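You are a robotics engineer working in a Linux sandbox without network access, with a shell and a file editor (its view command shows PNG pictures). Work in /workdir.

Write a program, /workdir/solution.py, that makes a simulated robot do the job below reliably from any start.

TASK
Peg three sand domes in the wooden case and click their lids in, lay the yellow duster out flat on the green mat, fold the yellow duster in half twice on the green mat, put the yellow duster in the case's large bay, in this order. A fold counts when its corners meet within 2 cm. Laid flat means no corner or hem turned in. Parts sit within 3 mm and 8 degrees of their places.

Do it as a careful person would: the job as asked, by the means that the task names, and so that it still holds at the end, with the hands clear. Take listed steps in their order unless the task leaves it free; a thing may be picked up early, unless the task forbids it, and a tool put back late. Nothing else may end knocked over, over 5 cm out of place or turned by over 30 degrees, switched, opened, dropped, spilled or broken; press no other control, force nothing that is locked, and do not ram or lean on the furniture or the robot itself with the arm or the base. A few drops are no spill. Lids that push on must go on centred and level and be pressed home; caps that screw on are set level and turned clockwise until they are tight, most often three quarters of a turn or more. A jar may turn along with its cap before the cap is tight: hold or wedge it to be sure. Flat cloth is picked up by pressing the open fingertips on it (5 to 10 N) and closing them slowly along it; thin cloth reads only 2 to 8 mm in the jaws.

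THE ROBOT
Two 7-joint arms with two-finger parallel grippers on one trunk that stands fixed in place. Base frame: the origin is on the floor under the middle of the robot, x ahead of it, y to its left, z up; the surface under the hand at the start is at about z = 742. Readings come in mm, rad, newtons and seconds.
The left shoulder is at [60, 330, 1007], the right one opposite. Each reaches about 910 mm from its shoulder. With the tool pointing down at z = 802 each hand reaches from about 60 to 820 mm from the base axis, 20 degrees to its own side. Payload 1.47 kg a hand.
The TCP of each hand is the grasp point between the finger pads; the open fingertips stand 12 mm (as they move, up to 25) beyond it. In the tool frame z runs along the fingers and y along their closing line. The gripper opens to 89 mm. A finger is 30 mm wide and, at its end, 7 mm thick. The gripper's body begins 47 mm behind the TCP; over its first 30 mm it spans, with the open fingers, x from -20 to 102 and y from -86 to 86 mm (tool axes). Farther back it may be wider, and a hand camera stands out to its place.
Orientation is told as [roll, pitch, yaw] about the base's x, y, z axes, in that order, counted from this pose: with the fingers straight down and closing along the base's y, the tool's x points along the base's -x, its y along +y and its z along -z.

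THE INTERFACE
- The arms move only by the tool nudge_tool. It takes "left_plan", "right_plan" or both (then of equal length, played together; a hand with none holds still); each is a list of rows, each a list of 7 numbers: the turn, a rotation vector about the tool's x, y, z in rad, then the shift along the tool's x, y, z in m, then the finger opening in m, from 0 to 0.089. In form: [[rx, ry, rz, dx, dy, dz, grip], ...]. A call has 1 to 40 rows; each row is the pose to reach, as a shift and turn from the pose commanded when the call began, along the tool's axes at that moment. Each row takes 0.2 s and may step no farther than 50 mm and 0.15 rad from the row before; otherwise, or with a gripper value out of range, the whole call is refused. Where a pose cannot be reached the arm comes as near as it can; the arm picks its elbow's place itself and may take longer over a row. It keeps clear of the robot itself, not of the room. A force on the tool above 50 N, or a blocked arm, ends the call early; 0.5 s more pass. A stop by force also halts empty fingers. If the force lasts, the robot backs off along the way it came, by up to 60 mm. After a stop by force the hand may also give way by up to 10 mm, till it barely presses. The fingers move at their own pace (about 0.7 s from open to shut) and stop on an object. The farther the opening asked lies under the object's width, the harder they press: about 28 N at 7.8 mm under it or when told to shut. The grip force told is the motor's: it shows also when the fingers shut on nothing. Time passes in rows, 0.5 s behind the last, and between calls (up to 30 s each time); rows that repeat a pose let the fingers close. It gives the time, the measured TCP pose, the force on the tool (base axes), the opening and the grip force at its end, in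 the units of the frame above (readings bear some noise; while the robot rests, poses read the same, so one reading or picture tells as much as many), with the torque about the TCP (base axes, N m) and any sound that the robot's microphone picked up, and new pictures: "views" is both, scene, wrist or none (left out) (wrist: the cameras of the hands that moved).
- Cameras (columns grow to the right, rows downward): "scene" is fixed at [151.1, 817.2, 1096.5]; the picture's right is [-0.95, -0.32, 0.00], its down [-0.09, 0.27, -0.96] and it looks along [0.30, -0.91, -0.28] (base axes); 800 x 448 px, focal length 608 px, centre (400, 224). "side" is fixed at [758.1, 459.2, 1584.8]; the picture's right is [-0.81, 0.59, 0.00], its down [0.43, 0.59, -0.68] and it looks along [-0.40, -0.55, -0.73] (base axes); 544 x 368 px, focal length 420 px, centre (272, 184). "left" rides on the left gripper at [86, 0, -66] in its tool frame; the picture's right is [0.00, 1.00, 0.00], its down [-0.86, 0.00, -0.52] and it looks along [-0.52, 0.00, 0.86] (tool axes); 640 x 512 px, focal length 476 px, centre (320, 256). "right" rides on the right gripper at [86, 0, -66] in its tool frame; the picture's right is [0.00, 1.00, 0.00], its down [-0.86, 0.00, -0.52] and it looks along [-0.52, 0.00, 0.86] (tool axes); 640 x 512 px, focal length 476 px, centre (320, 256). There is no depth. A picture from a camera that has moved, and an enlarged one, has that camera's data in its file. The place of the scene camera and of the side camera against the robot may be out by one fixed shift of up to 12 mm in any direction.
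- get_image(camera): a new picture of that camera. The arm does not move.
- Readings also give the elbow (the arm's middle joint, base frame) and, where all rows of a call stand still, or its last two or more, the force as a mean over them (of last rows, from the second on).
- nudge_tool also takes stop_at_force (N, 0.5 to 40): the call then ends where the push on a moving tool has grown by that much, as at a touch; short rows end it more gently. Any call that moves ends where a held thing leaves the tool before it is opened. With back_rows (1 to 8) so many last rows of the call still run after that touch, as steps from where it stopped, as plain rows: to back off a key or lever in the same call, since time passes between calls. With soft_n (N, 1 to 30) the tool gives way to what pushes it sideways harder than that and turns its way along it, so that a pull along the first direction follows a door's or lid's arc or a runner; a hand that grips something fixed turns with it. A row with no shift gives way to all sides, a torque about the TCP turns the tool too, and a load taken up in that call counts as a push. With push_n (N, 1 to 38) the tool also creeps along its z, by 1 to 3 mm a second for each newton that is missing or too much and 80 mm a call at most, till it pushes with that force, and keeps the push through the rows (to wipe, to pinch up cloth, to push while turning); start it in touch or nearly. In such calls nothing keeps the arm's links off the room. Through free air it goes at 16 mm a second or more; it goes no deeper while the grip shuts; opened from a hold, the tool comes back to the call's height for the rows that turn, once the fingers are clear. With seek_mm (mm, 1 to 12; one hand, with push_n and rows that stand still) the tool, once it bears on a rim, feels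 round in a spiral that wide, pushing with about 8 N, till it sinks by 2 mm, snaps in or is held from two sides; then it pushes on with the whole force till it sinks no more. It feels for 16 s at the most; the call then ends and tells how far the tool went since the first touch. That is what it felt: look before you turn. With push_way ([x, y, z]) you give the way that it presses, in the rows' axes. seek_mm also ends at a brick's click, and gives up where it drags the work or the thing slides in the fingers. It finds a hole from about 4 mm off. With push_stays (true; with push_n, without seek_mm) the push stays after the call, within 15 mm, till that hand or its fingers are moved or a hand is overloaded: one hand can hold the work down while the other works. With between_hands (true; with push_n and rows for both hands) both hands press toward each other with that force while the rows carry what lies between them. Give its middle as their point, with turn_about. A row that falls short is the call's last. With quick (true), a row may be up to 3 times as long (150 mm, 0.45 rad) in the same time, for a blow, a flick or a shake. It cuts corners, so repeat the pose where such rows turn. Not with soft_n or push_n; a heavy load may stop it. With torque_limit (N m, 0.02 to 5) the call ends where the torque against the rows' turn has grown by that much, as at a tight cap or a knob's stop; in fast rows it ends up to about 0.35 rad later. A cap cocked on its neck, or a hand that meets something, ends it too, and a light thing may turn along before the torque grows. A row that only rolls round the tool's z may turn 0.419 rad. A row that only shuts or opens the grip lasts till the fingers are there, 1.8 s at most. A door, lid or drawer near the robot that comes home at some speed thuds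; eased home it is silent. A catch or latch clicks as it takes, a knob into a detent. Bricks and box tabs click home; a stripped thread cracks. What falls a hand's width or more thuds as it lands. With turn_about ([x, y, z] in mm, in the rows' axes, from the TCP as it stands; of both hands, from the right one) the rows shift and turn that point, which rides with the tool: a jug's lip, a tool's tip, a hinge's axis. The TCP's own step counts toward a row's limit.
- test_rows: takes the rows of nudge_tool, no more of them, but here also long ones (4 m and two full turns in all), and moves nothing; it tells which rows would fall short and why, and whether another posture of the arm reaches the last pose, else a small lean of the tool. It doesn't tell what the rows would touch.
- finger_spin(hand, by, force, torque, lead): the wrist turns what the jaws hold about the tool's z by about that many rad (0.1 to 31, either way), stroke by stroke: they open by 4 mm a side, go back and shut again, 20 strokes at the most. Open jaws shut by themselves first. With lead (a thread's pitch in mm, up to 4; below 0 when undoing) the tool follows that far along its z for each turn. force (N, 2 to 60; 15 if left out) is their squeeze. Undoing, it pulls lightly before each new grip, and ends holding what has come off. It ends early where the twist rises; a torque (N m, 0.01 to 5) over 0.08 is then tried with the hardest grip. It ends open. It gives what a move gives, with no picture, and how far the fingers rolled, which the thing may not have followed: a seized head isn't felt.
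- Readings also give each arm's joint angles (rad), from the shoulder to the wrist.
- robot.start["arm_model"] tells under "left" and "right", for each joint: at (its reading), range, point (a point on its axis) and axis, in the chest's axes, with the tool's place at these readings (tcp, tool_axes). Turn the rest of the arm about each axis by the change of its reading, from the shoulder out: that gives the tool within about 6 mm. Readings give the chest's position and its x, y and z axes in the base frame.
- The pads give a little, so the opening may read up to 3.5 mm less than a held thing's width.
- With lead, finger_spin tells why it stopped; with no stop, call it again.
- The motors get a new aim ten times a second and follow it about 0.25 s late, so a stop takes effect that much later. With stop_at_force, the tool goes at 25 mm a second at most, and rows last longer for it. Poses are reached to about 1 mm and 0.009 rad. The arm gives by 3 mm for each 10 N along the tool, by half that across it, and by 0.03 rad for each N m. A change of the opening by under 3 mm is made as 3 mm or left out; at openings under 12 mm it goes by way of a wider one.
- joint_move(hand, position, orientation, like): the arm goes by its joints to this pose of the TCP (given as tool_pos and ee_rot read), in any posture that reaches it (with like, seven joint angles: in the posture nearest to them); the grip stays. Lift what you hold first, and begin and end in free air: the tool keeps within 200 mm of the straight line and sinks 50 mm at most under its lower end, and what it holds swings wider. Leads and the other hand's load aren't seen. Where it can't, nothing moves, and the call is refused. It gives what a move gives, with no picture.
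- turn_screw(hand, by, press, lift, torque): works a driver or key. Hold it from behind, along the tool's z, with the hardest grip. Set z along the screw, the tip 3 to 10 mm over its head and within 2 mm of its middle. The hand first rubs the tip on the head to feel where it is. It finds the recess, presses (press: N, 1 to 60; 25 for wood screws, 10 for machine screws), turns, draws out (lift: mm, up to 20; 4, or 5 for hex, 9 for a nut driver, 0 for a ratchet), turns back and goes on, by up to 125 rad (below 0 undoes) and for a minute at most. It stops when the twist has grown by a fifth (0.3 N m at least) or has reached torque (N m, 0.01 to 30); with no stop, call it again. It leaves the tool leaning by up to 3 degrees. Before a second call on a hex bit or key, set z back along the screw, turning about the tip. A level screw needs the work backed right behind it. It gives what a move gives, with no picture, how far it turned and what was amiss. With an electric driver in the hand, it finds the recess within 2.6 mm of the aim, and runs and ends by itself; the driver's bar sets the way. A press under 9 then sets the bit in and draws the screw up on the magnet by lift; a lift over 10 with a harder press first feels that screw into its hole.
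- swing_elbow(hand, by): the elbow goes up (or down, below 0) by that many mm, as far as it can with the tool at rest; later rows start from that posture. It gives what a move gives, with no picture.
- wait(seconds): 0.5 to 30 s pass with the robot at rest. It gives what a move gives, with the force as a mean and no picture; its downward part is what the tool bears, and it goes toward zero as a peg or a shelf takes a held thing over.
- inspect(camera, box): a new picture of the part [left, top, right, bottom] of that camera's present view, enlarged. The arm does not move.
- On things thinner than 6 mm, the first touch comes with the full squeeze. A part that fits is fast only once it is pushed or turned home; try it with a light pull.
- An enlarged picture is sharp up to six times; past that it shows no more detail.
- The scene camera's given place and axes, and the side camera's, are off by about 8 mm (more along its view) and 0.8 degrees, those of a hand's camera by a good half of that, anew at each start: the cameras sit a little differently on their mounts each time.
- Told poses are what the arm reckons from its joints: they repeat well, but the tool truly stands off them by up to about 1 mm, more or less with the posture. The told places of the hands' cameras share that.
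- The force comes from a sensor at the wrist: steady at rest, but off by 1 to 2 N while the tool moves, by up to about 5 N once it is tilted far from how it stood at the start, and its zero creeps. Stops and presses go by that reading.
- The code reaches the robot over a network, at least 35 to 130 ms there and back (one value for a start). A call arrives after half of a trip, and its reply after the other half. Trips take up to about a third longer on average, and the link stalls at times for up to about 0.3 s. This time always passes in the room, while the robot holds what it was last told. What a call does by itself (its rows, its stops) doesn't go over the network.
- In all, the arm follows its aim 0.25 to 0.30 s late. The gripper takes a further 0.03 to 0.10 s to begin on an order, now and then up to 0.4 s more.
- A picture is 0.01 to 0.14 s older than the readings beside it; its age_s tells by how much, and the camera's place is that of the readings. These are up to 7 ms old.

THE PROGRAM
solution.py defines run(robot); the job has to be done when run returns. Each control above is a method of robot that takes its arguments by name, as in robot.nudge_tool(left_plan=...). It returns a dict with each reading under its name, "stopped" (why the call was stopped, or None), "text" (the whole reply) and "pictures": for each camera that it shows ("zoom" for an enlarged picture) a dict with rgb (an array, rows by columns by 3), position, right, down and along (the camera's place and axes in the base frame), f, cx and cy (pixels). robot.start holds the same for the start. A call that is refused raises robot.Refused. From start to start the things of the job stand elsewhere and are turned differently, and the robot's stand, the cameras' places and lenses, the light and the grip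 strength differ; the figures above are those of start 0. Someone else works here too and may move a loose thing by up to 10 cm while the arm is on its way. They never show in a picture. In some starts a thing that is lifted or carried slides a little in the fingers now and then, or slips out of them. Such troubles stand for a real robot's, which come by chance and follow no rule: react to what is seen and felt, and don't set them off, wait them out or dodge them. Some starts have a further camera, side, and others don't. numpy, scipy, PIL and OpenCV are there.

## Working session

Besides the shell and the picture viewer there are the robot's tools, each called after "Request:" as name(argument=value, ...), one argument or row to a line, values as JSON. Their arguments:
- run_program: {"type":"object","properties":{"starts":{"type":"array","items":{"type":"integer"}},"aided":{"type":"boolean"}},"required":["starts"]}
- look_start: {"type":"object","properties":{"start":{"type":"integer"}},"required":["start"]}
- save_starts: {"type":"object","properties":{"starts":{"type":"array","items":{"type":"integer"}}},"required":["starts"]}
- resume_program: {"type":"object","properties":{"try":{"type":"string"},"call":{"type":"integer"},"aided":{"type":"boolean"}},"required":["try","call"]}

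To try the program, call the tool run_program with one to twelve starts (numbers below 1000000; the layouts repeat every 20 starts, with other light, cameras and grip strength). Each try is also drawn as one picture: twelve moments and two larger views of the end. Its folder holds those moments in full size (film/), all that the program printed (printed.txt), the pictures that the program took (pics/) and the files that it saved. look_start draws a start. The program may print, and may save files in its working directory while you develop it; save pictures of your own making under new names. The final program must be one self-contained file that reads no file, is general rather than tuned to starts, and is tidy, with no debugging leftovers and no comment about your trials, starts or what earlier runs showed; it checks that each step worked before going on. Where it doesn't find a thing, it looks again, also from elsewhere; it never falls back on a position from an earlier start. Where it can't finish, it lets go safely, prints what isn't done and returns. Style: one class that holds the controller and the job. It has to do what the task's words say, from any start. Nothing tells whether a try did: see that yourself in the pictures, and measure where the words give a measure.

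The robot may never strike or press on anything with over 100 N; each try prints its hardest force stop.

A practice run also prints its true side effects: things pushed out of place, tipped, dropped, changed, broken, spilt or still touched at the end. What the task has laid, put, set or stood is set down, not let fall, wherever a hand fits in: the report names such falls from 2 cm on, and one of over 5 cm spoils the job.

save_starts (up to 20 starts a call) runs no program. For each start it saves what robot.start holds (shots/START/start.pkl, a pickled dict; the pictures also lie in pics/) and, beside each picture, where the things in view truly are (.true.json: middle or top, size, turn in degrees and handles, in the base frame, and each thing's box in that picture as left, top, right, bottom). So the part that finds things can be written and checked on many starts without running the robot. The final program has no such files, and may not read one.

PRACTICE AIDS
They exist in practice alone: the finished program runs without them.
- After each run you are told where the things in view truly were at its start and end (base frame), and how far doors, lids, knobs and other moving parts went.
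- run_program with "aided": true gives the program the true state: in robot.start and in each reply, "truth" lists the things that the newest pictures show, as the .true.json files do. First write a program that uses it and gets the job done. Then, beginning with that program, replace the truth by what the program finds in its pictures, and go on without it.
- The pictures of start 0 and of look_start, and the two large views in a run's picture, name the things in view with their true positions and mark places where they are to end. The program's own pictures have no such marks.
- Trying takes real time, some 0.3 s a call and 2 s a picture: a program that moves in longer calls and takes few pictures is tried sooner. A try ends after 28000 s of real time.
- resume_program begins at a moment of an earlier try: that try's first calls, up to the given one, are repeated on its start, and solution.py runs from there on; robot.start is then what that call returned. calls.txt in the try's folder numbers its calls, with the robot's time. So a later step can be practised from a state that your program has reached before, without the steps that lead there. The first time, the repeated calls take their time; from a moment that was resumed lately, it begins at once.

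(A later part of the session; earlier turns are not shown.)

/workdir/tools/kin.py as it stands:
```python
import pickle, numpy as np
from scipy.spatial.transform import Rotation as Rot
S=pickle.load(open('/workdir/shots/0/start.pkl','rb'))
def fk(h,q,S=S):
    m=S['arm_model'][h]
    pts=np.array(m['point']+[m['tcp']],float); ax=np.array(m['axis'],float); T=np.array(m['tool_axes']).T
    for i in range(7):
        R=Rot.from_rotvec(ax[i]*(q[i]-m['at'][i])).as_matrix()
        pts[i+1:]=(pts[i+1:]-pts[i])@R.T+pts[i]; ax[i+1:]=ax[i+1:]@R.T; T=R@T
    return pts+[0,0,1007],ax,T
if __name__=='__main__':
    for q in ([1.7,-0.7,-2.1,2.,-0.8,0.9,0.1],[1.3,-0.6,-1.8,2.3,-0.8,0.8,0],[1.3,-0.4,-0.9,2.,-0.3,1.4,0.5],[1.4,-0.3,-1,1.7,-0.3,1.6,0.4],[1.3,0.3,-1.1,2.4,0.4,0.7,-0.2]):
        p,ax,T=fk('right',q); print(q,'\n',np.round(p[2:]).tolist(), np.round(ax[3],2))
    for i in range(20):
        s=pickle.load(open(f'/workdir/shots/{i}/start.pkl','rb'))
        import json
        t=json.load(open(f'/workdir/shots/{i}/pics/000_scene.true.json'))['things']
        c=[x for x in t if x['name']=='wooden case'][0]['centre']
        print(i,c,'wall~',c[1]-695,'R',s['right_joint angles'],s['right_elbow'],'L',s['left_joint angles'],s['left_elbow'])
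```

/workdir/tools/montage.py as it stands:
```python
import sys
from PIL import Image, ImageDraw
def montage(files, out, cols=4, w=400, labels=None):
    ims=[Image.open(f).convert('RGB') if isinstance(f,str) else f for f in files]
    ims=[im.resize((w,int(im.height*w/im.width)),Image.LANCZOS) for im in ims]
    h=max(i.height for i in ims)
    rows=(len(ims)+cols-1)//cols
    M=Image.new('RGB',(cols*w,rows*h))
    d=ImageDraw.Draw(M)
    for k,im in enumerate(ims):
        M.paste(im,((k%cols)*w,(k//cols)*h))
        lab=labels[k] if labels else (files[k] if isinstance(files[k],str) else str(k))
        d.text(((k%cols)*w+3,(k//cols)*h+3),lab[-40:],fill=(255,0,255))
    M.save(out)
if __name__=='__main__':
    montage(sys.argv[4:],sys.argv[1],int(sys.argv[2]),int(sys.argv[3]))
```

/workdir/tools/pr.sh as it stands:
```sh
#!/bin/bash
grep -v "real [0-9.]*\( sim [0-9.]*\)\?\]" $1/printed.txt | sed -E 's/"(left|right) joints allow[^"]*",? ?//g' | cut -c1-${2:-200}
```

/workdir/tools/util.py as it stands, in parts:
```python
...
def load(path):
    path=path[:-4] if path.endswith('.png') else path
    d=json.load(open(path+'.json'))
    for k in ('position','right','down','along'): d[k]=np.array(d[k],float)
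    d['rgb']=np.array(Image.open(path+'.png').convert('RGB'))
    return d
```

View /workdir/tmp/a.png

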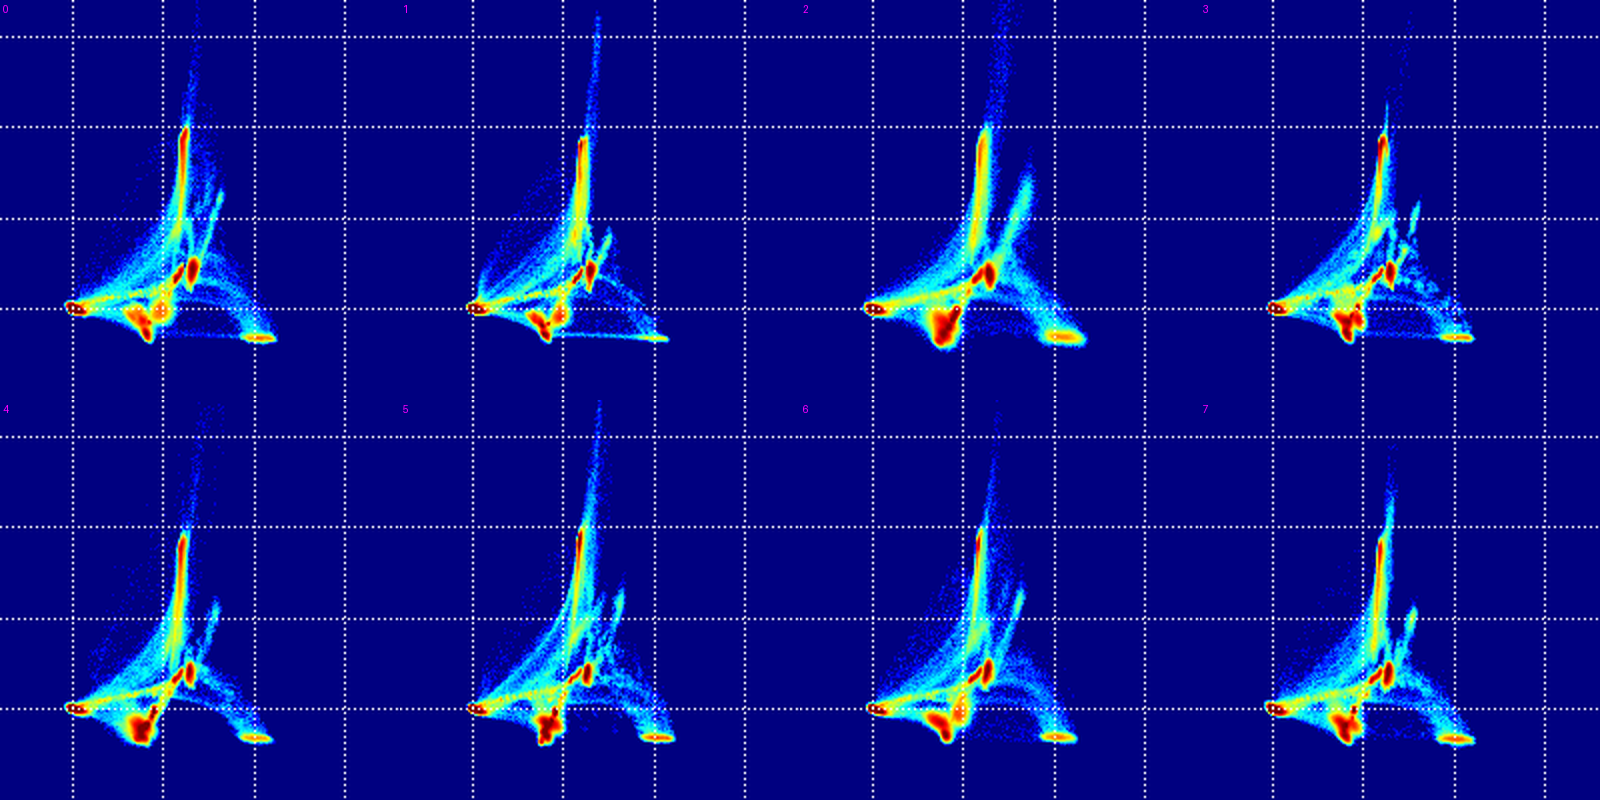

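```bash
cd /workdir; python3 tools/kin.py | tail -20 | cut -c1-170; python3 -c "
import pickle
S=pickle.load(open('shots/0/start.pkl','rb')); print(S['arm_model']['right']); print(S['arm_model']['left']['at'])"; for s in 14 16; do echo "== $s"; head -c 2500 runs/006_start$s/calls.txt; tools/pr.sh runs/006_start$s 260 | head -14; done
```

```text
0 [390.0, 50.0, 754.0] wall~ -645.0 R [1.319, -0.712, -0.728, 2.107, -0.449, 1.602, -2.431] [54.0, -494.9, 1254.1] L [0.087, 0.098, 0.396, 1.796, -0.04, 1.257, -2.648] [1
1 [390.0, 50.0, 754.0] wall~ -645.0 R [1.405, -0.552, -0.812, 2.086, -0.393, 1.466, -2.424] [77.0, -458.0, 1275.0] L [0.485, -0.024, 0.086, 1.901, 0.003, 1.265, -2.573] [
2 [390.0, 150.0, 754.0] wall~ -545.0 R [1.454, -0.347, -0.902, 2.142, -0.286, 1.234, -2.463] [92.9, -403.0, 1294.0] L [1.391, -0.716, -0.778, 2.131, -0.478, 1.564, -2.388
3 [390.0, 150.0, 754.0] wall~ -545.0 R [0.531, -0.07, 0.002, 2.012, 0.0, 1.199, -2.609] [87.0, -313.8, 1303.0] L [1.065, -0.424, -0.571, 2.03, -0.225, 1.478, -2.585] [46.
4 [390.0, 50.0, 754.0] wall~ -645.0 R [1.372, -0.616, -0.803, 2.164, -0.433, 1.449, -2.416] [68.8, -473.9, 1266.9] L [0.072, 0.236, 0.443, 1.691, -0.105, 1.241, -2.604] [
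5 [490.0, 150.0, 754.0] wall~ -545.0 R [1.066, -0.422, -0.398, 2.112, -0.162, 1.426, -2.417] [41.1, -406.9, 1293.9] L [0.688, -0.271, -0.248, 2.047, -0.066, 1.358, -2.677
6 [440.0, 0.0, 754.0] wall~ -695.0 R [1.292, -0.771, -0.702, 2.138, -0.469, 1.634, -2.428] [44.1, -507.9, 1244.9] L [0.714, -0.138, -0.206, 1.99, -0.028, 1.285, -2.621] [
7 [440.0, 100.0, 754.0] wall~ -595.0 R [1.597, -0.38, -1.204, 2.046, -0.372, 1.258, -2.606] [111.0, -420.0, 1286.1] L [0.693, -0.244, -0.237, 1.993, -0.058, 1.388, -2.669
8 [490.0, 150.0, 754.0] wall~ -545.0 R [1.503, -0.393, -0.899, 2.028, -0.311, 1.374, -2.436] [96.1, -414.1, 1289.9] L [1.297, -0.62, -0.78, 2.234, -0.428, 1.395, -2.442] 
9 [390.0, 150.0, 754.0] wall~ -545.0 R [1.033, -0.468, -0.379, 2.119, -0.169, 1.463, -2.433] [32.1, -416.0, 1290.8] L [1.114, -0.372, -0.602, 2.019, -0.209, 1.436, -2.569
10 [490.0, 150.0, 754.0] wall~ -545.0 R [0.853, -0.309, -0.199, 2.037, -0.059, 1.408, -2.466] [40.9, -367.0, 1302.1] L [1.271, -0.415, -0.93, 2.059, -0.339, 1.353, -2.681
11 [540.0, 200.0, 754.0] wall~ -495.0 R [0.522, -0.077, -0.002, 2.072, 0.0, 1.147, -2.62] [86.0, -314.9, 1303.0] L [0.929, -0.522, -0.74, 2.257, -0.356, 1.304, -2.784] [2
12 [390.0, 150.0, 754.0] wall~ -545.0 R [0.634, -0.119, -0.134, 2.098, -0.017, 1.161, -2.634] [78.1, -326.0, 1304.0] L [0.668, -0.356, -0.276, 2.171, -0.098, 1.316, -2.70
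13 [490.0, 50.0, 754.0] wall~ -645.0 R [1.34, -0.663, -0.782, 2.187, -0.45, 1.471, -2.417] [62.0, -485.0, 1260.9] L [0.717, -0.138, -0.206, 1.955, -0.03, 1.321, -2.621] [
14 [440.0, 200.0, 754.0] wall~ -495.0 R [0.525, -0.099, -0.005, 1.93, -0.002, 1.311, -2.621] [80.0, -318.9, 1303.9] L [-1.244, -0.264, 0.291, 2.206, 0.082, 1.189, 2.15] [
15 [540.0, 200.0, 754.0] wall~ -495.0 R [0.731, -0.126, -0.225, 2.084, -0.03, 1.18, -2.623] [78.1, -329.0, 1304.1] L [0.691, -0.4, -0.316, 2.234, -0.127, 1.292, -2.709] [
16 [490.0, 150.0, 754.0] wall~ -545.0 R [1.45, -0.368, -0.895, 2.135, -0.3, 1.26, -2.456] [92.0, -409.2, 1292.0] L [-1.18, 0.878, 1.74, 1.747, -0.862, 1.585, -2.508] [191
17 [490.0, 50.0, 754.0] wall~ -645.0 R [1.997, -0.777, -1.576, 1.745, -0.785, 1.442, -2.595] [193.0, -495.1, 1215.9] L [0.696, -0.218, -0.023, 2.025, -0.005, 1.335, -2.46
18 [540.0, 200.0, 754.0] wall~ -495.0 R [0.709, -0.349, -0.096, 2.058, -0.035, 1.431, -2.519] [24.9, -367.0, 1299.9] L [1.056, -0.564, -0.822, 2.239, -0.417, 1.332, -2.71
19 [390.0, 50.0, 754.0] wall~ -645.0 R [-1.155, -0.672, 0.988, 2.25, 0.562, 1.346, 2.714] [35.9, -165.9, 1253.9] L [1.063, -0.386, -0.382, 2.047, -0.145, 1.457, -2.417] [
{'at': [1.31964, -0.71209, -0.7271, 2.10731, -0.4489, 1.60256, -2.43089], 'range': [[-3.05433, 3.05433], [-2.02458, 2.05949], [-3.05433, 3.05433], [-0.05236, 3.15905], [-3.05433, 3.05433], [-1.65806, 3.10669], [-3.05433, 3.05433]], 'point': [[60.0, -330.0, 0.0], [60.0, -330.0, 0.0], [12.4, -515.4, 221.8], [53.6, -495.4, 247.4], [333.2, -298.9, 328.4], [333.2, -298.9, 328.4], [390.8, -249.2, 231.5]], 'axis': [[0.0, 0.0, 1.0], [-0.9686, 0.2486, 0.0], [-0.1624, -0.6329, 0.757], [-0.5986, 0.6731, 0.4343], [0.7572, 0.6523, 0.0327], [-0.6527, 0.7576, 0.0006], [0.0004, 0.0011, -1.0]], 'slides': [False, False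, False, False, False, False, False], 'tcp': [390.9, -249.1, 81.7], 'tool_axes': [[-1.0, -0.0005, -0.0004], [-0.0005, 1.0, 0.0011], [0.0004, 0.0011, -1.0]]}
[0.08692, 0.09774, 0.39706, 1.79559, -0.03979, 1.25681, -2.64714]
== 14
1 3.8 s joint_move
2 8.5 s joint_move
3 9.9 s nudge_tool
4 11.8 s joint_move
5 11.8 s get_image
6 13.5 s nudge_tool
7 14.9 s nudge_tool
8 16.3 s nudge_tool
9 23.1 s nudge_tool
10 24.7 s nudge_tool
11 28.1 s nudge_tool
12 28.2 s get_image
13 32.4 s nudge_tool
14 34.4 s nudge_tool
15 35.4 s nudge_tool
16 38.0 s nudge_tool
17 39.8 s joint_move
18 39.8 s get_image
19 41.9 s nudge_tool
20 43.9 s nudge_tool
21 45.3 s nudge_tool
22 47.3 s nudge_tool
23 48.3 s nudge_tool
24 50.3 s nudge_tool
25 51.8 s nudge_tool
26 51.8 s get_image
27 54.0 s nudge_tool
28 55.4 s nudge_tool
29 56.8 s nudge_tool
30 64.0 s nudge_tool
31 65.0 s nudge_tool
32 69.0 s nudge_tool
33 69.1 s get_image
34 73.6 s nudge_tool
35 75.6 s nudge_tool
36 76.6 s nudge_tool
37 78.6 s nudge_tool
38 78.7 s get_image
39 80.0 s nudge_tool
40 81.8 s nudge_tool
41 83.2 s nudge_tool
42 85.5 s nudge_tool
43 86.5 s nudge_tool
44 87.7 s nudge_tool
45 89.2 s nudge_tool
46 89.3 s get_image
release press
  corners [[468.0, -159.0, 743.0], [391.0, -103.0, 759.0], [561.0, -107.0, 791.0], [617.0, -221.0, 743.0]] 0.2 803.0
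round 0 heap area 20943 rect [131. 271.] 57 fill 0.591 [([579.0, -113.0], 134), ([549.0, -86.0], 125), ([387.0, -120.0], 94), ([574.0, -256.0], 99), ([628.0, -241.0], 89)]
short right 3.7 0.002 ['hardest press of base, trunk or arm so far: 56 N', 'stops so far: 2']
short right 3.7 0.003 ['hardest press of base, trunk or arm so far: 56 N', 'stops so far: 2']
press t 16.3 right [611.2, -232.0, 769.3] [-3.66  0.    0.  ] F [-0.3, 0.4, 5.2] w 30.1 ff 0.5 j [ 0.2  0.6 -0.   1.9  0.   0.7  0.7] ['hardest press of base, trunk or arm so far: 56 N', 'stops so far: 2']
shut t 23.1 right [611.5, -231.6, 769.8] [-3.66  0.   -0.  ] F [0.4, 1.2, 6.2] w 4.0 ff 3.3 j [ 0.2  0.6 -0.   1.9  0.   0.7  0.7] ['hardest press of base, trunk or arm so far: 56 N', 'stops so far: 2']
short right 3.3 0.003 ['hardest press of base, trunk or arm so far: 56 N', 'stops so far: 2']
lifted t 24.7 right [610.2, -232.9, 797.0] [-3.66  0.   -0.  ] F [0.2, 0.4, 0.1] w 1.6 ff 28.1 j [ 0.2  0.5 -0.   1.9  0.   0.8  0.7] ['hardest press of base, trunk or arm so far: 56 N', 'stops so far: 2']
hang t 28.1 right [430.8, -351.6, 1214.9] [-3.66  0.07 -0.13] F [0.2, 0.3, -0.3] w 1.6 ff 27.9 j [ 0.1 -0.3 -0.1  1.7 -0.2  1.7  0.5] ['hardest press of base, trunk or arm so far: 56 N', 'stops so far: 2']
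  corners [[453.0, -338.0, 908.0], [374.0, -330.0, 802.0], [459.0, -321.0, 949.0], [434.0, -356.0, 1153.0]] 0.15 1199.0
laid t 32.4 right [430.3, 40.1, 790.9] [-3.66  0.    0.  ] F [0.4, 0.7, 0.6] w 1.6 ff 28.3 j [ 0.5  0.4  0.3  2.  -0.2  0.7  1.5] ['hardest press of base, trunk or arm so far: 56 N', 'stops so far: 2']
  corners [[440.0, -197.0, 770.0], [376.0, -264.0, 745.0], [471.0, -150.0, 745.0], [420.0, 18.0, 745.0]] 0.31 788.0
round 1 single area 32849 rect [337. 164.] 75 fill 0.595 [([475.0, -161.0], 104), ([415.0, 61.0], 91), ([303.0, -256.0], 94), ([376.0, -268.0], 103), ([456.0, -207.0], 112)]
== 16
1 3.0 s joint_move
2 5.6 s joint_move
3 6.8 s nudge_tool
4 8.2 s joint_move
5 8.2 s get_image
6 9.9 s nudge_tool
7 11.4 s nudge_tool
8 12.8 s nudge_tool
9 15.4 s nudge_tool
10 16.4 s nudge_tool
11 19.6 s nudge_tool
12 19.6 s get_image
13 23.9 s nudge_tool
14 25.2 s nudge_tool
15 26.2 s nudge_tool
16 28.8 s nudge_tool
17 29.8 s joint_move
18 29.8 s get_image
19 32.5 s nudge_tool
20 34.5 s nudge_tool
21 35.9 s nudge_tool
22 52.3 s nudge_tool
23 54.1 s nudge_tool
24 56.9 s nudge_tool
25 61.3 s nudge_tool
26 63.0 s nudge_tool
27 63.1 s get_image
28 67.8 s nudge_tool
29 74.2 s nudge_tool
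30 76.0 s nudge_tool
31 78.2 s nudge_tool
32 79.0 s joint_move
33 79.0 s get_image
34 80.5 s nudge_tool
35 81.7 s nudge_tool
36 82.5 s joint_move
37 82.5 s get_image
38 84.6 s nudge_tool
39 86.0 s nudge_tool
40 87.3 s nudge_tool
41 95.0 s nudge_tool
42 96.5 s nudge_tool
43 99.8 s nudge_tool
44 99.9 s get_image
45 104.1 s nudge_tool
46 105.7 s nudge_tool
47 106.7 s nudge_tool
48 108.6 s nudge_tool
49 109.5 s joint_move
50 109.5 s get_image
release open
  corners [[565.0, -259.0, 743.0], [457.0, -271.0, 753.0], [519.0, -285.0, 777.0], [701.0, -265.0, 744.0]] 0.3 801.0
round 0 heap area 25160 rect [211. 170.] 42 fill 0.701 [([571.0, -170.0], 130), ([459.0, -275.0], 60), ([547.0, -332.0], 132), ([622.0, -332.0], 118), ([594.0, -208.0], 63), ([639.0, -326.0], 46), ([717.0, -257.0], 102)]
press t 12.8 right [477.2, -271.3, 767.0] [-2.92 -0.   -0.  ] F [-3.7, -0.7, 8.1] w 30.0 ff 0.3 j [ 0.6  0.3 -0.5  2.4  0.3  0.5 -0.3] ['stops so far: 3']
shut t 15.4 right [477.8, -269.9, 766.8] [-2.91  0.   -0.  ] F [-2.2, 0.8, 8.4] w 11.6 ff 22.8 j [ 0.7  0.3 -0.5  2.4  0.2  0.5 -0.3] ['stops so far: 3']
short right 3.1 0.004 ['stops so far: 3']
lifted t 16.4 right [476.9, -271.7, 794.5] [-2.92  0.   -0.  ] F [-0.3, 0.2, 0.2] w 11.6 ff 23.2 j [ 0.7  0.2 -0.5  2.4  0.2  0.6 -0.2] ['stops so far: 3']
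hang t 19.6 right [430.2, -401.3, 1214.7] [-2.92  0.06 -0.14] F [0.3, -0.3, 0.1] w 11.2 ff 22.7 j [ 0.6 -0.3 -0.5  1.6 -0.3  1.8 -0.2] ['stops so far: 3']
  corners [[473.0, -409.0, 958.0], [412.0, -404.0, 1202.0], [514.0, -396.0, 971.0], [517.0, -345.0, 858.0]] 0.15 1233.0
laid t 23.9 right [431.0, -9.8, 790.6] [-2.92  0.    0.  ] F [0.0, -0.4, 0.7] w 11.6 ff 22.4 j [ 0.9  0.3 -0.2  2.2  0.1  0.6  0.4] ['stops so far: 3']
  corners [[455.0, -198.0, 747.0], [428.0, 22.0, 743.0], [534.0, -228.0, 758.0], [498.0, -229.0, 743.0]] 0.25 801.0
round 1 single area 23546 rect [135. 289.] 5 fill 0.604 [([467.0, 31.0], 102), ([430.0, 21.0], 70), ([405.0, -197.0], 106), ([442.0, -239.0], 96), ([534.0, -249.0], 99)]
short left 4.2 0.002 ['stops so far: 4']
press t 35.9 left [461.1, 15.2, 774.9] [1.24 0.   0.  ] F [-2.4, -0.1, 5.3] w 29.6 ff 1.9 j [ 0.4  0.4  0.3  2.1 -0.2  0.6 -1.1] ['stops so far: 4']
```

```bash
cd /workdir; for s in 0 17 3 11; do echo == $s; tools/pr.sh runs/006_start$s 400 | grep -E "^(press|shut|lifted|span|up|laid|pair)" | sed -E 's/ j \[.*//' | cut -c1-130 | head -34; done
```

```text
== 0
press t 12.8 right [268.1, -52.4, 772.2] [-2.94 -0.    0.01] F [-3.0, -1.6, 7.1] w 30.4 ff 1.1
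shut t 14.2 right [269.2, -52.9, 773.2] [-2.95  0.    0.01] F [0.0, -0.1, 0.2] w 17.2 ff 0.0
lifted t 15.6 right [268.5, -53.4, 803.0] [-2.95  0.    0.01] F [-0.2, 0.3, -3.6] w 6.4 ff 28.0
laid t 24.4 right [430.7, -109.3, 792.0] [-2.96  0.01  0.01] F [0.4, -1.2, 2.5] w 6.0 ff 27.9
press t 36.3 left [363.0, 56.9, 773.4] [ 1.72  0.   -0.  ] F [-0.6, 1.3, 5.2] w 26.0 ff 0.6
press t 36.3 right [713.2, -156.7, 769.2] [-4.42  0.01  0.  ] F [-0.2, 0.1, 5.5] w 25.6 ff 0.4
shut t 43.5 left [362.9, 56.5, 773.1] [ 1.72  0.01 -0.  ] F [-2.2, -0.2, 5.9] w 6.0 ff 27.6
shut t 43.5 right [713.8, -157.9, 768.9] [-4.42  0.01 -0.  ] F [0.1, -0.4, 6.1] w 3.6 ff 4.4
lifted t 44.6 left [362.9, 57.2, 800.4] [ 1.72 -0.01 -0.  ] F [0.4, 0.1, -4.2] w 6.4 ff 27.9
lifted t 44.6 right [712.3, -157.4, 793.3] [-4.43  0.   -0.  ] F [0.0, 0.0, 0.1] w 2.9 ff 2.7
up t 47.6 left [437.9, -13.8, 1099.8] [ 1.01  0.01 -0.01] F [0.2, -0.1, -0.4] w 0.0 ff 22.4
up t 47.6 right [537.6, -387.9, 1098.8] [-5.13  0.   -0.  ] F [0.0, 0.1, -0.1] w 2.3 ff 28.1
span 417.4692490711586
laid t 55.0 left [330.2, -119.7, 772.7] [0.76 0.   0.  ] F [0.4, -0.6, 0.0] w 0.0 ff 22.6
laid t 55.0 right [332.2, -530.0, 777.1] [-5.38 -0.02 -0.3 ] F [0.4, 0.6, 3.9] w 2.3 ff 27.8
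pair [ 673. -554.] [ 356. -609.] -63.65642858074712
press t 72.0 right [647.5, -539.0, 773.0] [-3.77  0.49 -0.36] F [-1.1, -0.2, 2.1] w 30.0 ff 0.4
shut t 80.0 right [650.4, -541.1, 772.3] [-3.77  0.49 -0.35] F [-1.8, -0.5, 6.3] w 2.3 ff 2.6
lifted t 80.9 right [649.6, -540.8, 798.6] [-3.77  0.48 -0.35] F [-0.7, -0.2, 0.9] w 2.3 ff 3.1
laid t 88.6 right [430.8, -109.4, 790.9] [-3.77  0.    0.  ] F [-0.1, 0.2, 0.2] w 2.3 ff 3.0
== 17
press t 12.9 right [555.7, -302.7, 771.5] [-2.68  0.    0.01] F [-0.4, -0.2, 4.9] w 30.0 ff 0.3
shut t 15.3 right [556.0, -301.5, 772.3] [-2.68  0.01  0.01] F [-1.4, 1.1, 6.2] w 8.4 ff 19.5
lifted t 16.3 right [555.2, -302.6, 797.9] [-2.68  0.    0.  ] F [-0.4, -0.1, -0.2] w 2.4 ff 7.2
laid t 24.2 right [430.7, -109.8, 791.2] [-2.68  0.    0.  ] F [0.0, 0.0, 0.4] w 2.4 ff 7.2
press t 35.2 left [455.9, -111.8, 770.3] [ 0.98  0.   -0.01] F [-0.9, 0.4, 6.1] w 25.9 ff 0.6
press t 35.2 right [496.0, -381.1, 769.0] [-4.36 -0.01 -0.  ] F [-1.3, 0.5, 7.6] w 25.9 ff 0.8
shut t 37.7 left [455.9, -112.5, 770.7] [ 0.97  0.01 -0.  ] F [-0.4, 0.0, 5.5] w 6.5 ff 11.5
shut t 37.7 right [496.0, -381.8, 769.1] [-4.36 -0.   -0.  ] F [-1.1, -0.5, 5.6] w 1.6 ff 20.1
lifted t 39.2 left [455.5, -111.0, 796.2] [ 0.97  0.01 -0.01] F [0.3, -0.4, 0.0] w 3.5 ff 19.9
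lifted t 39.2 right [495.4, -381.3, 795.6] [-4.36 -0.01 -0.01] F [0.0, 0.2, -0.1] w 1.1 ff 19.9
up t 42.0 left [448.5, -130.6, 1114.1] [ 0.85  0.1  -0.11] F [-0.3, 1.7, -1.8] w 3.5 ff 19.7
up t 42.0 right [449.7, -380.3, 1111.4] [-4.48  0.    0.  ] F [-0.3, 0.0, 0.1] w 1.1 ff 20.0
span 321.2905815764449
laid t 51.3 left [644.0, -116.1, 775.2] [ 0.85  0.24 -0.18] F [0.1, -1.6, 1.2] w 3.5 ff 19.9
laid t 51.3 right [649.5, -443.3, 772.6] [-4.48 -0.    0.  ] F [-0.1, 1.6, 0.7] w 1.1 ff 20.1
pair [ 415. -230.] [ 631. -463.] -49.897558345742326
press t 63.2 left [431.8, -242.4, 768.0] [ 0.74  0.01 -0.  ] F [-0.1, 0.5, 6.2] w 25.9 ff 0.5
press t 63.2 right [622.2, -445.0, 768.6] [-2.39  0.    0.01] F [-1.3, 0.5, 6.5] w 26.5 ff 1.2
shut t 65.0 left [440.7, -252.3, 767.3] [ 0.75  0.01 -0.  ] F [-1.2, 0.9, 6.5] w 1.6 ff 20.3
shut t 65.0 right [614.7, -436.5, 768.5] [-2.4   0.01 -0.  ] F [1.2, -1.4, 5.6] w 3.2 ff 2.0
lifted t 67.3 left [440.0, -252.0, 793.3] [ 0.75  0.   -0.  ] F [-0.2, -0.3, -0.5] w 1.6 ff 19.8
lifted t 67.3 right [612.6, -435.7, 794.6] [-2.4  0.  -0. ] F [0.0, -0.1, 0.1] w 0.0 ff 16.6
press t 75.8 right [435.5, -239.7, 768.6] [-2.73  0.    0.01] F [-1.0, -0.2, 6.7] w 30.0 ff 0.0
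shut t 82.6 right [436.2, -239.3, 768.3] [-2.73  0.    0.01] F [-1.3, -0.6, 6.2] w 3.2 ff 2.0
lifted t 83.6 right [434.6, -239.5, 794.9] [-2.73 -0.    0.01] F [-0.1, 0.2, 0.1] w 2.7 ff 2.3
laid t 91.5 right [430.5, -109.4, 789.6] [-2.73  0.    0.  ] F [0.3, -0.1, -0.2] w 2.4 ff 20.3
== 3
press t 14.8 right [262.9, 45.0, 772.4] [-2.98  0.    0.  ] F [-2.3, -0.4, 6.4] w 29.9 ff 0.4
shut t 17.8 right [265.2, 43.8, 772.9] [-3.  0.  0.] F [1.8, -0.9, 5.4] w 6.0 ff 27.9
lifted t 19.1 right [262.8, 42.4, 799.1] [-2.99 -0.01 -0.01] F [-0.4, -0.9, -4.3] w 6.5 ff 27.6
laid t 28.0 right [429.9, -6.8, 792.0] [-2.99 -0.    0.02] F [-0.9, -0.6, 0.3] w 6.0 ff 27.6
press t 39.2 left [703.0, 156.2, 788.2] [1.79 0.01 0.  ] F [-1.3, 1.9, 5.5] w 26.0 ff 0.4
press t 39.2 right [415.6, 6.2, 791.1] [-2.18  0.01  0.01] F [-2.0, -1.6, 5.9] w 26.0 ff 0.3
shut t 41.6 left [703.0, 155.4, 778.7] [1.79 0.01 0.  ] F [0.1, -0.2, 0.1] w 0.0 ff 23.1
shut t 41.6 right [417.3, 5.6, 790.6] [-2.18  0.01  0.01] F [0.1, -1.8, 6.2] w 0.0 ff 22.1
lifted t 42.5 left [702.4, 155.1, 808.4] [1.79 0.01 0.  ] F [0.1, -0.2, 0.0] w 0.0 ff 22.6
lifted t 42.5 right [416.2, 5.8, 819.2] [-2.18  0.01  0.01] F [0.1, -0.1, -0.5] w 0.0 ff 22.5
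press t 51.2 right [389.4, 158.0, 780.3] [-1.5   0.01  0.  ] F [0.3, -2.8, 6.6] w 29.9 ff 0.4
shut t 52.5 right [385.7, 156.4, 776.2] [-1.5  0.  -0. ] F [0.1, -0.2, -0.2] w 24.5 ff 0.0
lifted t 53.5 right [386.6, 156.1, 805.9] [-1.5  0.  -0. ] F [0.2, 0.3, -3.2] w 6.0 ff 27.6
laid t 57.8 right [429.7, -9.8, 791.5] [-1.5  0.   0. ] F [-0.9, 1.1, 2.5] w 0.0 ff 20.7
press t 67.6 left [426.6, 156.1, 774.1] [1.67 0.   0.  ] F [-0.5, 1.5, 5.3] w 26.4 ff 0.3
press t 67.6 right [690.9, -162.1, 770.9] [-4.28 -0.   -0.  ] F [-1.5, 0.6, 6.0] w 26.4 ff 0.5
shut t 68.7 left [425.1, 155.9, 774.5] [ 1.67  0.   -0.  ] F [-0.6, -0.5, 0.7] w 21.6 ff 0.1
shut t 68.7 right [690.6, -162.4, 771.4] [-4.28 -0.    0.  ] F [-0.8, -0.1, 2.3] w 20.7 ff 0.2
lifted t 69.9 left [425.5, 155.5, 804.2] [ 1.67  0.   -0.  ] F [0.2, -0.2, -4.9] w 6.0 ff 28.3
lifted t 69.9 right [691.2, -162.3, 801.1] [-4.28 -0.    0.  ] F [-0.1, 0.5, -0.6] w 2.0 ff 28.3
up t 73.4 left [450.1, -32.4, 1111.3] [1.01 0.   0.  ] F [0.1, -0.1, -4.9] w 6.0 ff 27.3
up t 73.4 right [447.6, -416.6, 1113.2] [-4.95  0.08 -0.24] F [0.1, 0.1, -0.3] w 2.0 ff 27.6
span 417.01620199915595
laid t 82.1 left [331.2, -21.4, 775.5] [ 1.01  0.   -0.01] F [2.2, -1.5, 2.1] w 6.0 ff 27.7
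laid t 82.1 right [328.7, -429.5, 774.5] [-4.95  0.06 -0.29] F [0.3, -0.1, 1.1] w 2.0 ff 27.9
== 11
press t 14.6 right [392.3, 120.4, 772.6] [-1.69  0.01 -0.  ] F [-0.4, -2.3, 6.3] w 30.0 ff 0.1
shut t 17.6 right [391.7, 121.6, 772.8] [-1.68  0.01  0.  ] F [-0.4, -0.6, 7.1] w 6.0 ff 21.6
lifted t 19.4 right [391.6, 120.8, 799.6] [-1.69 -0.   -0.  ] F [0.3, 0.1, -3.6] w 6.9 ff 23.0
laid t 24.4 right [473.8, 39.9, 789.7] [-1.69  0.    0.  ] F [0.0, 0.3, 0.0] w 0.0 ff 0.4
press t 37.1 left [412.5, 159.9, 775.6] [ 3.09  0.01 -0.  ] F [0.4, -2.9, 5.5] w 28.8 ff 1.5
press t 37.1 right [709.4, -209.4, 770.5] [-3.64  0.   -0.  ] F [-0.8, 0.2, 6.1] w 25.5 ff 0.7
shut t 53.5 left [411.7, 160.9, 776.2] [ 3.08  0.01 -0.  ] F [-0.9, 0.3, 5.3] w 22.5 ff 20.6
shut t 53.5 right [710.4, -209.6, 770.6] [-3.64 -0.   -0.  ] F [-0.6, 0.1, 5.9] w 0.0 ff 22.7
lifted t 54.5 left [410.8, 161.4, 805.0] [ 3.08  0.   -0.  ] F [-0.1, 0.1, 0.4] w 0.0 ff 22.9
lifted t 54.5 right [708.4, -209.9, 795.4] [-3.64 -0.01 -0.  ] F [0.1, 0.3, 0.0] w 0.0 ff 23.1
press t 63.4 right [707.6, -211.5, 769.9] [-3.56 -0.   -0.01] F [0.2, 0.2, 6.1] w 30.0 ff 0.5
shut t 70.2 right [707.7, -212.0, 770.4] [-3.56  0.    0.  ] F [-0.4, 0.1, 5.5] w 8.1 ff 12.5
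lifted t 71.7 right [707.4, -212.2, 796.5] [-3.56 -0.   -0.  ] F [0.1, 0.0, -0.1] w 2.4 ff 27.4
laid t 80.4 right [473.6, 39.8, 791.2] [-3.56  0.    0.  ] F [0.1, 0.2, 0.0] w 2.4 ff 27.7
press t 91.5 left [392.2, 183.3, 783.1] [ 3.11 -0.01 -0.  ] F [-1.9, 1.4, 7.1] w 25.2 ff 0.0
press t 91.5 right [474.6, -214.9, 771.3] [-3.92 -0.   -0.  ] F [-0.2, 0.1, 1.1] w 25.5 ff 0.0
shut t 103.3 left [392.3, 183.0, 766.2] [ 3.1 -0.   0. ] F [-2.1, 0.4, 6.6] w 0.0 ff 21.7
shut t 103.3 right [475.9, -215.0, 770.0] [-3.92 -0.    0.  ] F [0.3, 0.1, 6.0] w 4.5 ff 4.1
lifted t 104.9 left [391.5, 182.9, 793.9] [ 3.1 -0.   0. ] F [0.0, 0.0, 0.3] w 0.0 ff 21.7
lifted t 104.9 right [475.0, -215.2, 797.1] [-3.92 -0.01 -0.  ] F [-0.1, 0.4, 0.2] w 2.4 ff 27.9
```

```bash
cd /workdir; python3 - <<'E'
from PIL import Image
import sys; sys.path.insert(0,'tools')
from montage import montage
a=Image.open('runs/006_start17/p05_top_right.png').crop((130,0,500,300))
b=Image.open('runs/006_start17/p06_top_right.png').crop((130,0,500,300))
c=Image.open('runs/006_start17/p03_top_right.png').crop((130,100,500,400))
d=Image.open('runs/006_start17/p04_hang2_scene.png')
montage([a,b,c,d],'tmp/a.png',2,800)
E
```

```text
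(no output)
```

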